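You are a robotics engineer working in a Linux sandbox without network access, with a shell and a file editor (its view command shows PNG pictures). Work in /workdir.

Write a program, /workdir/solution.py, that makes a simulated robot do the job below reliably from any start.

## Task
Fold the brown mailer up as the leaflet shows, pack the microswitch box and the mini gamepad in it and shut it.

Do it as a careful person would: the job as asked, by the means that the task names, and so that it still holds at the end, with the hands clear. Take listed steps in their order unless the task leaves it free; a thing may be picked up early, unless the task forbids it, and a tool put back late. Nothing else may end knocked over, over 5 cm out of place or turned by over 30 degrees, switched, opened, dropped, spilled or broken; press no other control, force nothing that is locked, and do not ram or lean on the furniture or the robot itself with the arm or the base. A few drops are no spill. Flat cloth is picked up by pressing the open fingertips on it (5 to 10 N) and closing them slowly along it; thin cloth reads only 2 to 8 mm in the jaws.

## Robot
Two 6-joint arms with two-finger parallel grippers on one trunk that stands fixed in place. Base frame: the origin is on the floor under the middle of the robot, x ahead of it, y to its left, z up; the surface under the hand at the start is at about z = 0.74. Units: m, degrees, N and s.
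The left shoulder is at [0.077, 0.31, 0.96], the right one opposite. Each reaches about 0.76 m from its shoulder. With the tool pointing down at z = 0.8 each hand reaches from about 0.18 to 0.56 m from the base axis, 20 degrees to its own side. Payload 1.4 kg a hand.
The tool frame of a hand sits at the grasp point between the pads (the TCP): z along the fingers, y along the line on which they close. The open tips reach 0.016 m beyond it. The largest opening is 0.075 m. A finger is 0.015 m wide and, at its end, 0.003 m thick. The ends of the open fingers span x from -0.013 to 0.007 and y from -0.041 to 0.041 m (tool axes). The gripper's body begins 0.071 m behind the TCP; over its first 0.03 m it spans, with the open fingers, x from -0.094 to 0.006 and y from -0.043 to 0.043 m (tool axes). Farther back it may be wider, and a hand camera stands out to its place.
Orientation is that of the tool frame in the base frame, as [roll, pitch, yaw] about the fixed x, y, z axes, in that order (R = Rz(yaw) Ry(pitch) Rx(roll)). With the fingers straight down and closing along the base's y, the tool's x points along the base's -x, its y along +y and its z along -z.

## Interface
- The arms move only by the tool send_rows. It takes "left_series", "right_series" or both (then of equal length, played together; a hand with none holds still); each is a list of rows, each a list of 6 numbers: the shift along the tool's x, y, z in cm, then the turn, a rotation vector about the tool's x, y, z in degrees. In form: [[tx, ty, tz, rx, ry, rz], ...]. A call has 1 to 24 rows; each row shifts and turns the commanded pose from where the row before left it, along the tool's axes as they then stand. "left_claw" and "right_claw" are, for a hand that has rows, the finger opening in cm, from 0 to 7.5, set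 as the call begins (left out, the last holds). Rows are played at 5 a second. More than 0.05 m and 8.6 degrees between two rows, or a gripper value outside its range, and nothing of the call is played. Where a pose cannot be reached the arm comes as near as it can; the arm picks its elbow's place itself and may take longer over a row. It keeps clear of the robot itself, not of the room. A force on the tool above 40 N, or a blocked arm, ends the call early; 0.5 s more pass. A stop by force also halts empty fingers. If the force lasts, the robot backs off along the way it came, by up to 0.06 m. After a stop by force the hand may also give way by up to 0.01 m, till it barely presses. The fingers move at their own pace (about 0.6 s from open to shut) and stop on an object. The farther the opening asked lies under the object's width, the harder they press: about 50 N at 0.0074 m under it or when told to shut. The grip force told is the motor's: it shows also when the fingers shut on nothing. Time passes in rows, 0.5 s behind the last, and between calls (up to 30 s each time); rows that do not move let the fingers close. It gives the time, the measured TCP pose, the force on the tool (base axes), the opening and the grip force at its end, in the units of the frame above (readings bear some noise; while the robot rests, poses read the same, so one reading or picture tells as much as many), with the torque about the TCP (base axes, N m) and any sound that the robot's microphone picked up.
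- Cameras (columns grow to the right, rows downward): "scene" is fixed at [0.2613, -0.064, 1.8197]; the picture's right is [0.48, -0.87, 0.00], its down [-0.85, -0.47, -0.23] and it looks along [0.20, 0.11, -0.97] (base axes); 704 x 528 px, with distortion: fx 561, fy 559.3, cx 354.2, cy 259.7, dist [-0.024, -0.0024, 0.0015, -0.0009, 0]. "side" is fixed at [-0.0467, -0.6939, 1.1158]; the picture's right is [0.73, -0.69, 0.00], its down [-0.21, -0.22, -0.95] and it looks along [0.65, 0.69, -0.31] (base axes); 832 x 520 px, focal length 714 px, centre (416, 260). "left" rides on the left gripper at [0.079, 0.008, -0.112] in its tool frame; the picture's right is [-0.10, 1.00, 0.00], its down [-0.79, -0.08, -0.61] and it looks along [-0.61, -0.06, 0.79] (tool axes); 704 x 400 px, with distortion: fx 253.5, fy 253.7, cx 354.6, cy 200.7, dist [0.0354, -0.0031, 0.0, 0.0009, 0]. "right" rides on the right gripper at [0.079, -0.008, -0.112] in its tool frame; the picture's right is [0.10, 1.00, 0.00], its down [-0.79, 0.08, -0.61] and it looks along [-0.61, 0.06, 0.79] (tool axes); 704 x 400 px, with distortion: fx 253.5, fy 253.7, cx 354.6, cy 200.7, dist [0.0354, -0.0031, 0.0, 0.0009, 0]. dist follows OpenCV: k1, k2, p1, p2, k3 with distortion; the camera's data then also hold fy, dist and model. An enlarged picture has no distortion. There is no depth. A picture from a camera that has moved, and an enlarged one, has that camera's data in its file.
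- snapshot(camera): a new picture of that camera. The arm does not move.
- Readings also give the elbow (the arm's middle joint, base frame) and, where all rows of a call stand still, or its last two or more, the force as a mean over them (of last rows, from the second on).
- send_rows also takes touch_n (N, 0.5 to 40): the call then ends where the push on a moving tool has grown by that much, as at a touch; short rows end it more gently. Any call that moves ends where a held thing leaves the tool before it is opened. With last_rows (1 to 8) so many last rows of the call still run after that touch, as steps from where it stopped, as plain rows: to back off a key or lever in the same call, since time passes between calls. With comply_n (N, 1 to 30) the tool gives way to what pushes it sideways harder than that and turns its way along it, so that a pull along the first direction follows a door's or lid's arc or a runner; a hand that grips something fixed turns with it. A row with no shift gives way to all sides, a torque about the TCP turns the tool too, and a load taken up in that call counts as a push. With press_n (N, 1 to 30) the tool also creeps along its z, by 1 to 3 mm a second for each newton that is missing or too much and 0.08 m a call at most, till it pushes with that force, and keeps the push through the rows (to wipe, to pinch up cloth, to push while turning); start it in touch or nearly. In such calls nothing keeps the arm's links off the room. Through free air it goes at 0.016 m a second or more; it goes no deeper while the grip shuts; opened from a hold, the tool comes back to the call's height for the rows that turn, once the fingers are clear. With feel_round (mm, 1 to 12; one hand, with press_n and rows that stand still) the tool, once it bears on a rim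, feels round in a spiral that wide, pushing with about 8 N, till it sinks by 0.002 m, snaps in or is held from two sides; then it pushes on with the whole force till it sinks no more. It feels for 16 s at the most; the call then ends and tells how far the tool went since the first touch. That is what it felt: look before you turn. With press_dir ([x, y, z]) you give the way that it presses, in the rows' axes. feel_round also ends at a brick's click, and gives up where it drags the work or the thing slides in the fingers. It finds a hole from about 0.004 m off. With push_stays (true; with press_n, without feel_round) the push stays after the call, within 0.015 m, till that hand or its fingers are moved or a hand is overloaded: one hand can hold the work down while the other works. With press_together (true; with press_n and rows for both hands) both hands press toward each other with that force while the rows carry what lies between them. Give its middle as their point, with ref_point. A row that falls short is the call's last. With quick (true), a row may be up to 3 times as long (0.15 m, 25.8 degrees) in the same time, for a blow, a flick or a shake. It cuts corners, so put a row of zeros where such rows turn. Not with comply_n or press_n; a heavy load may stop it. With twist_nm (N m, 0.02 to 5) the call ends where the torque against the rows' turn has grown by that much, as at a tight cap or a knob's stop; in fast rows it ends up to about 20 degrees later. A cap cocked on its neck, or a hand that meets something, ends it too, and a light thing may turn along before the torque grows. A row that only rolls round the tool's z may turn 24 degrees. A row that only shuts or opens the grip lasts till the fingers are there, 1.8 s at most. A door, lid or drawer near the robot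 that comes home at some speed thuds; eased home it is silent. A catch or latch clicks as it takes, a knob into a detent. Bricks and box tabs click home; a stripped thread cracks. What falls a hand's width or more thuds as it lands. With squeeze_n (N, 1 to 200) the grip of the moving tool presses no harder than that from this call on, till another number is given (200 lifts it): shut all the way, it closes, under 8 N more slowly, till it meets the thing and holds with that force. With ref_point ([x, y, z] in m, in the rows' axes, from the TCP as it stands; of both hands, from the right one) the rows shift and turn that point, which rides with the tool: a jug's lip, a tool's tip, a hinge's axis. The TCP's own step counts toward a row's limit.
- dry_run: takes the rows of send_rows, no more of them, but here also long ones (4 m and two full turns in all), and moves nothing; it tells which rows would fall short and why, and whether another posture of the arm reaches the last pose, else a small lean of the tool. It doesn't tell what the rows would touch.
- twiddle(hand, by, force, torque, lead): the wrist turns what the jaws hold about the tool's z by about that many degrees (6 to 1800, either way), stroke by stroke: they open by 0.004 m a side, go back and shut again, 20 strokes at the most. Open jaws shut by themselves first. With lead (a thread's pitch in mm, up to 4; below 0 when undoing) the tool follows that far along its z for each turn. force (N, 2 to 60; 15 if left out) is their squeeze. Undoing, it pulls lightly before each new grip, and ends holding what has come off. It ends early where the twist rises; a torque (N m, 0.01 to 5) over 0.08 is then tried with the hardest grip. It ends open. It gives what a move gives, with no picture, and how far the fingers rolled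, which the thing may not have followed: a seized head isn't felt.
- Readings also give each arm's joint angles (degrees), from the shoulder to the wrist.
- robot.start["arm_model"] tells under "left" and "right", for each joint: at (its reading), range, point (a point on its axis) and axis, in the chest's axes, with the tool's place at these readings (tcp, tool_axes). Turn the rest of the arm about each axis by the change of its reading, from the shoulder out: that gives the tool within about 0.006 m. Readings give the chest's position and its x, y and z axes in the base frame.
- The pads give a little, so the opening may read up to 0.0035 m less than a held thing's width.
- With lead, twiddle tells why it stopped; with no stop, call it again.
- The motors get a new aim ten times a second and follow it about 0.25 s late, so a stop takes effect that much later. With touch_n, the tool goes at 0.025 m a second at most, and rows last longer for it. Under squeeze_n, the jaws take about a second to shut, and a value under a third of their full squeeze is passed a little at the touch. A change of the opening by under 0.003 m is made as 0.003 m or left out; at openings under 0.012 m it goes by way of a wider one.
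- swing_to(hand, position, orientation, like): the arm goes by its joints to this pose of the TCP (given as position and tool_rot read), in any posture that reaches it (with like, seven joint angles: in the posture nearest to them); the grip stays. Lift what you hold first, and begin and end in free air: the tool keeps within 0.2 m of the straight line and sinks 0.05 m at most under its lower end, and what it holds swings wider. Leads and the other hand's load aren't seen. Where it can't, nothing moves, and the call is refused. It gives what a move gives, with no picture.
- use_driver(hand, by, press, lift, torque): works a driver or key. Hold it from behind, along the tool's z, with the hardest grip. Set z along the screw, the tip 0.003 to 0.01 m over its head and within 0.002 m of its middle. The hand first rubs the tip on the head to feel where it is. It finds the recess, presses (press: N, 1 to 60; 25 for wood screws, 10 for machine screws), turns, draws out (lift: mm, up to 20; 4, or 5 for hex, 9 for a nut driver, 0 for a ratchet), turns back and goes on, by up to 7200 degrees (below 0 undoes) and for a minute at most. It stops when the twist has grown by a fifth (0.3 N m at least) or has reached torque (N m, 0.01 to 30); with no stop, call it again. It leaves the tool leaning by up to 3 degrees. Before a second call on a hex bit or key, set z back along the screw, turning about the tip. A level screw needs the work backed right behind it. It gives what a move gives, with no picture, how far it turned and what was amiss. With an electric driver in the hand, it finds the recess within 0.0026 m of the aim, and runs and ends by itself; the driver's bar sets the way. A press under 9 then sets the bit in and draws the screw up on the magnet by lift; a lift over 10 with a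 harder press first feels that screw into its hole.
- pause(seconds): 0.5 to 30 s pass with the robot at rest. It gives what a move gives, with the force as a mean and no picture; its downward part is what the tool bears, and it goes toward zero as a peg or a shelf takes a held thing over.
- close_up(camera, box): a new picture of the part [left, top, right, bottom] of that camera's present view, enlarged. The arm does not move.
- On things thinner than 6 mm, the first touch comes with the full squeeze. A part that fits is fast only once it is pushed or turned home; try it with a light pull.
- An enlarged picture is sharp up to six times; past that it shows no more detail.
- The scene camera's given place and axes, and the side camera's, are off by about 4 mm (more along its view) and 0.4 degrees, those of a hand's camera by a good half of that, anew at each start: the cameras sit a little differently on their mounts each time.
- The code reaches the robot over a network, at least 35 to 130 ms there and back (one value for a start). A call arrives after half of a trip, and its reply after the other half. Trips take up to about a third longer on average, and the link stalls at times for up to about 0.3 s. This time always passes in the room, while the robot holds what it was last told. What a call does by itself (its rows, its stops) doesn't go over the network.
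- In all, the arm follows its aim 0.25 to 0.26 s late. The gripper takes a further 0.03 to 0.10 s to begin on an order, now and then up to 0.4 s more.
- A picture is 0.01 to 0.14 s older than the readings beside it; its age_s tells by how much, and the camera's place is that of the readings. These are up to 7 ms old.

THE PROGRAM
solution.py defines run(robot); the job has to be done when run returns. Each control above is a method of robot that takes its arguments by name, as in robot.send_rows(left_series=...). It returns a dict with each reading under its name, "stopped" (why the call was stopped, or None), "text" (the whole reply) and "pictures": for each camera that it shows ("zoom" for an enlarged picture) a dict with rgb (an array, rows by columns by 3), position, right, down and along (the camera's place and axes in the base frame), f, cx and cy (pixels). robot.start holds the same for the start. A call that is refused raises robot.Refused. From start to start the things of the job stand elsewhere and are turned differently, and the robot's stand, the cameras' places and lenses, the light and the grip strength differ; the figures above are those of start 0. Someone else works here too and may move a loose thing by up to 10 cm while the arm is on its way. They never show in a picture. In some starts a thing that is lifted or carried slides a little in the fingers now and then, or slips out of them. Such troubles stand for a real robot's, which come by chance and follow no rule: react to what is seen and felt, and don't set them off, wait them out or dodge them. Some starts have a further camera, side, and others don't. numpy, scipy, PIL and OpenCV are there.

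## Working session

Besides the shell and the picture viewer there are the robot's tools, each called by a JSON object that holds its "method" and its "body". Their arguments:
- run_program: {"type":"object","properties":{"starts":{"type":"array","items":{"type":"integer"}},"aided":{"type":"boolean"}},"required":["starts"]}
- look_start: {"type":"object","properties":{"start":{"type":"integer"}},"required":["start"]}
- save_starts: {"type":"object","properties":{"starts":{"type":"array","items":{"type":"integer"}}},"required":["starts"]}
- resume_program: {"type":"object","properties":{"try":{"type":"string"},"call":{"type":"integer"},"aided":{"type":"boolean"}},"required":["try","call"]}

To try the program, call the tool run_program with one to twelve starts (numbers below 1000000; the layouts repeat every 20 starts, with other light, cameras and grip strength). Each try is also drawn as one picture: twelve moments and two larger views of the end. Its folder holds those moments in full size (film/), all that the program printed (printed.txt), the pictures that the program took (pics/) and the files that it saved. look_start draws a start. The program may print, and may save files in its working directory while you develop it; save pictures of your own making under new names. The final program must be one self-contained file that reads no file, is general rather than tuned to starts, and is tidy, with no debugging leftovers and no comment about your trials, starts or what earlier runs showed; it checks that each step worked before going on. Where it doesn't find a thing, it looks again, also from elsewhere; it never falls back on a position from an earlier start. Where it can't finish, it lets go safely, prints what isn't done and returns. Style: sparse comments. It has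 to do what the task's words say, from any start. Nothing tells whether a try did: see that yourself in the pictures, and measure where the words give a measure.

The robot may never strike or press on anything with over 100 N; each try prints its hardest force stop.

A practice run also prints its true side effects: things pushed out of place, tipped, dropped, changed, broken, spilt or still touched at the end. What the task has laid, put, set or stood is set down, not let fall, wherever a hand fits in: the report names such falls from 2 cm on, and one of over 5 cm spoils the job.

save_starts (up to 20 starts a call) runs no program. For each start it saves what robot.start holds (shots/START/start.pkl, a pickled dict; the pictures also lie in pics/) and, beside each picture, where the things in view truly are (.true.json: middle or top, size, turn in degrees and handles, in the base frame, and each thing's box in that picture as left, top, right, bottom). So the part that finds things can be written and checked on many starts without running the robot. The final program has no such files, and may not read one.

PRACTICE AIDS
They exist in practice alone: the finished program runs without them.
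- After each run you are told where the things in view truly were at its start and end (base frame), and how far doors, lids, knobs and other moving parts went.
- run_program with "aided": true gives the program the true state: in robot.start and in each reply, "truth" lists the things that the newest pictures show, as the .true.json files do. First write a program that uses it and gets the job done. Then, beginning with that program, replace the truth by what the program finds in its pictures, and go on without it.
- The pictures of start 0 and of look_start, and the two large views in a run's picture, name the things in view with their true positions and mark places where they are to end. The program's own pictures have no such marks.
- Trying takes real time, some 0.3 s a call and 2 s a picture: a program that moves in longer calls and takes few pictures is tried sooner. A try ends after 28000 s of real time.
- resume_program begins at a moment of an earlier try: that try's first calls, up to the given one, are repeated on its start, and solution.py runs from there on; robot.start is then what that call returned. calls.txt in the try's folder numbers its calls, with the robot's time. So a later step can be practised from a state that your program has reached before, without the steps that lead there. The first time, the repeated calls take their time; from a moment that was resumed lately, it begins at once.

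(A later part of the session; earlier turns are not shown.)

View /workdir/tmp/a.png

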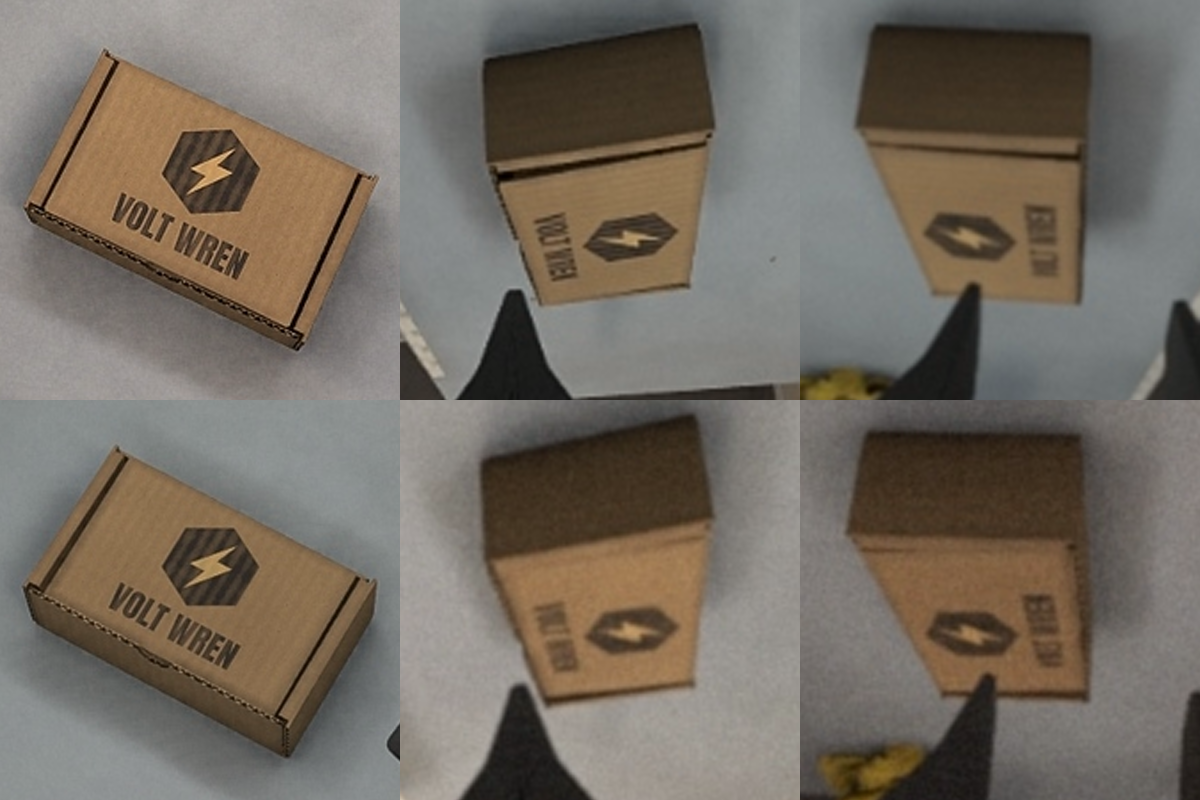

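```bash
cd /workdir && for s in 26 24; do awk '/PACK_BOTH/,/lower_lid t/' runs/087_start$s/log.txt | grep -E "  fold_flap|see.*fold_flap|  lower_lid" | cut -c1-100; done
```

```text
  fold_flap r(126 64 132)e(-1 0 -5)F(0 2 0)w0 
  fold_flap r(104 27 122)e(-2 2 5)F(-1 0 -1)w0 front=91 RW=27
  fold_flap r(79 11 119)e(-8 -6 1)F(-4 0 3)w0 lid=4 RW=67
  fold_flap r(54 26 125)e(-16 -1 -1)F(-6 3 -2)w0 lid=1 RW=115
  fold_flap r(44 49 124)e(1 0 -6)F(-3 7 -2)w0 back=88 lid=-6 RW=164
  fold_flap r(93 16 120)e(0 6 0)F(-1 2 -4)w0 RW=84
  fold_flap r(153 -34 130)e(1 1 2)F(2 -5 2)w0 
  see 392 fold_flap (405 3 -89) RW=85 q0.27 e(2 -1 0) RW/84
  fold_flap l(-126 64 132)e(4 -2 -2)F(1 -3 0)w0 
  fold_flap l(-104 27 122)e(6 -1 6)F(2 -2 0)w0 LW=27
  fold_flap l(-79 11 119)e(5 -4 1)F(1 -8 2)w0 LW=78
  fold_flap l(-54 26 125)e(9 -2 -1)F(2 1 -2)w0 LW=120
  fold_flap l(-44 49 124)e(2 -1 -3)F(3 6 -2)w0 LW=163 lid=-6
  fold_flap l(-93 16 120)e(4 1 3)F(-1 -2 1)w0 LW=83
  fold_flap l(-153 -34 130)e(3 -4 2)F(0 -6 2)w0 lid=-1
  see 413 fold_flap (406 3 -89) LW=83 q0.21 e(1 0 0) LW/83
  lower_lid r(45 55 230)e(0 1 0)F(-5 10 6)w36 
  lower_lid r(25 54 186)e(-1 4 2)F(1 -2 0)w36 
  lower_lid r(25 -42 145)e(0 -11 -21)F(4 -2 -6)w2 back=91 LT=83 lid=27 RI=96 tuck=22 |399 11 -90
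  lower_lid r(25 -44 142)e(1 -14 -25)F(0 -1 -6)w13 
  lower_lid r(25 -49 136)e(1 -15 -32)F(-2 -2 -7)w22 LT=85
  lower_lid r(25 -56 125)e(2 -12 -23)F(-1 -1 -6)w32 LT=95 LW=88 lid=42 RW=88 tuck=12
  lower_lid r(25 -72 80)e(1 3 0)F(1 -1 -4)w32 lid=79
  lower_lid r(25 -44 142)e(-7 9 13)F(-1 1 4)w32 lid=52 tuck=9
  lower_lid r(125 -76 181)e(0 1 -1)F(-1 -1 -4)w32 lid=45
  fold_flap r(126 64 132)e(-2 1 -2)F(-1 3 -1)w0 
  fold_flap r(104 27 122)e(-3 2 6)F(0 -3 5)w0 RW=26
  fold_flap r(79 11 119)e(-10 -7 1)F(-3 -5 1)w0 lid=3 RW=63
  fold_flap r(54 26 125)e(-12 -1 1)F(-5 2 -1)w0 lid=-2 RW=122
  fold_flap r(44 49 124)e(2 -2 -4)F(-3 8 -3)w0 back=88 lid=-6 RW=170
  fold_flap r(93 16 120)e(-3 3 3)F(0 2 -2)w0 RW=87
  fold_flap r(153 -34 130)e(-2 0 2)F(0 -5 2)w0 lid=-1
  see 385 fold_flap (403 -4 -89) RW=87 q0.27 e(3 0 0) RW/87
  fold_flap l(-126 64 132)e(-1 1 -1)F(2 0 -5)w0 
  fold_flap l(-104 27 122)e(1 1 8)F(2 -9 5)w0 LW=27
  fold_flap l(-79 11 119)e(5 -6 3)F(2 -4 3)w0 LW=76
  fold_flap l(-54 26 125)e(5 1 -2)F(4 4 -1)w0 LW=127 lid=-3
  fold_flap l(-44 49 124)e(-1 -2 -5)F(2 5 -1)w0 LW=168 lid=-5
  fold_flap l(-93 16 120)e(0 3 2)F(1 3 -2)w0 LW=86
  fold_flap l(-153 -34 130)e(-2 -2 3)F(0 -6 3)w0 
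  see 406 fold_flap (404 -4 -89) LW=86 q0.17 e(4 0 1) LW/86
  lower_lid r(45 56 230)e(-1 -1 2)F(-5 12 7)w36 
  lower_lid r(25 55 186)e(-3 1 5)F(2 -6 -2)w36 
  lower_lid r(25 -42 145)e(-2 0 0)F(1 1 -6)w2 back=91 LW=88 lid=45 tuck=2
  lower_lid r(25 -44 142)e(-3 -1 1)F(-1 -1 -3)w12 lid=47
  lower_lid r(25 -49 136)e(-3 -1 0)F(0 -3 -3)w22 lid=50
  lower_lid r(25 -56 125)e(-3 1 1)F(0 0 -2)w32 lid=58
  lower_lid r(25 -72 80)e(-3 0 3)F(0 0 -4)w32 lid=82 RW=89
  lower_lid r(25 -44 142)e(-7 8 16)F(1 1 6)w32 lid=56
  lower_lid r(125 -76 181)e(0 1 1)F(4 -1 -2)w32 lid=43
```

```bash
cd /workdir && ls && wc -l prog/*.py
```

```text
dev
mk.py
mk.sh
pics
prog
rec.pkl
runs
shots
show.sh
solution.py
src
start0
tmp
  338 prog/1_rig.py
  103 prog/2_model.py
  354 prog/3_vision.py
  162 prog/4_hands.py
  670 prog/5_job.py
   32 prog/aided.py
   73 prog/dev.py
   19 prog/x.py
 1751 total
```

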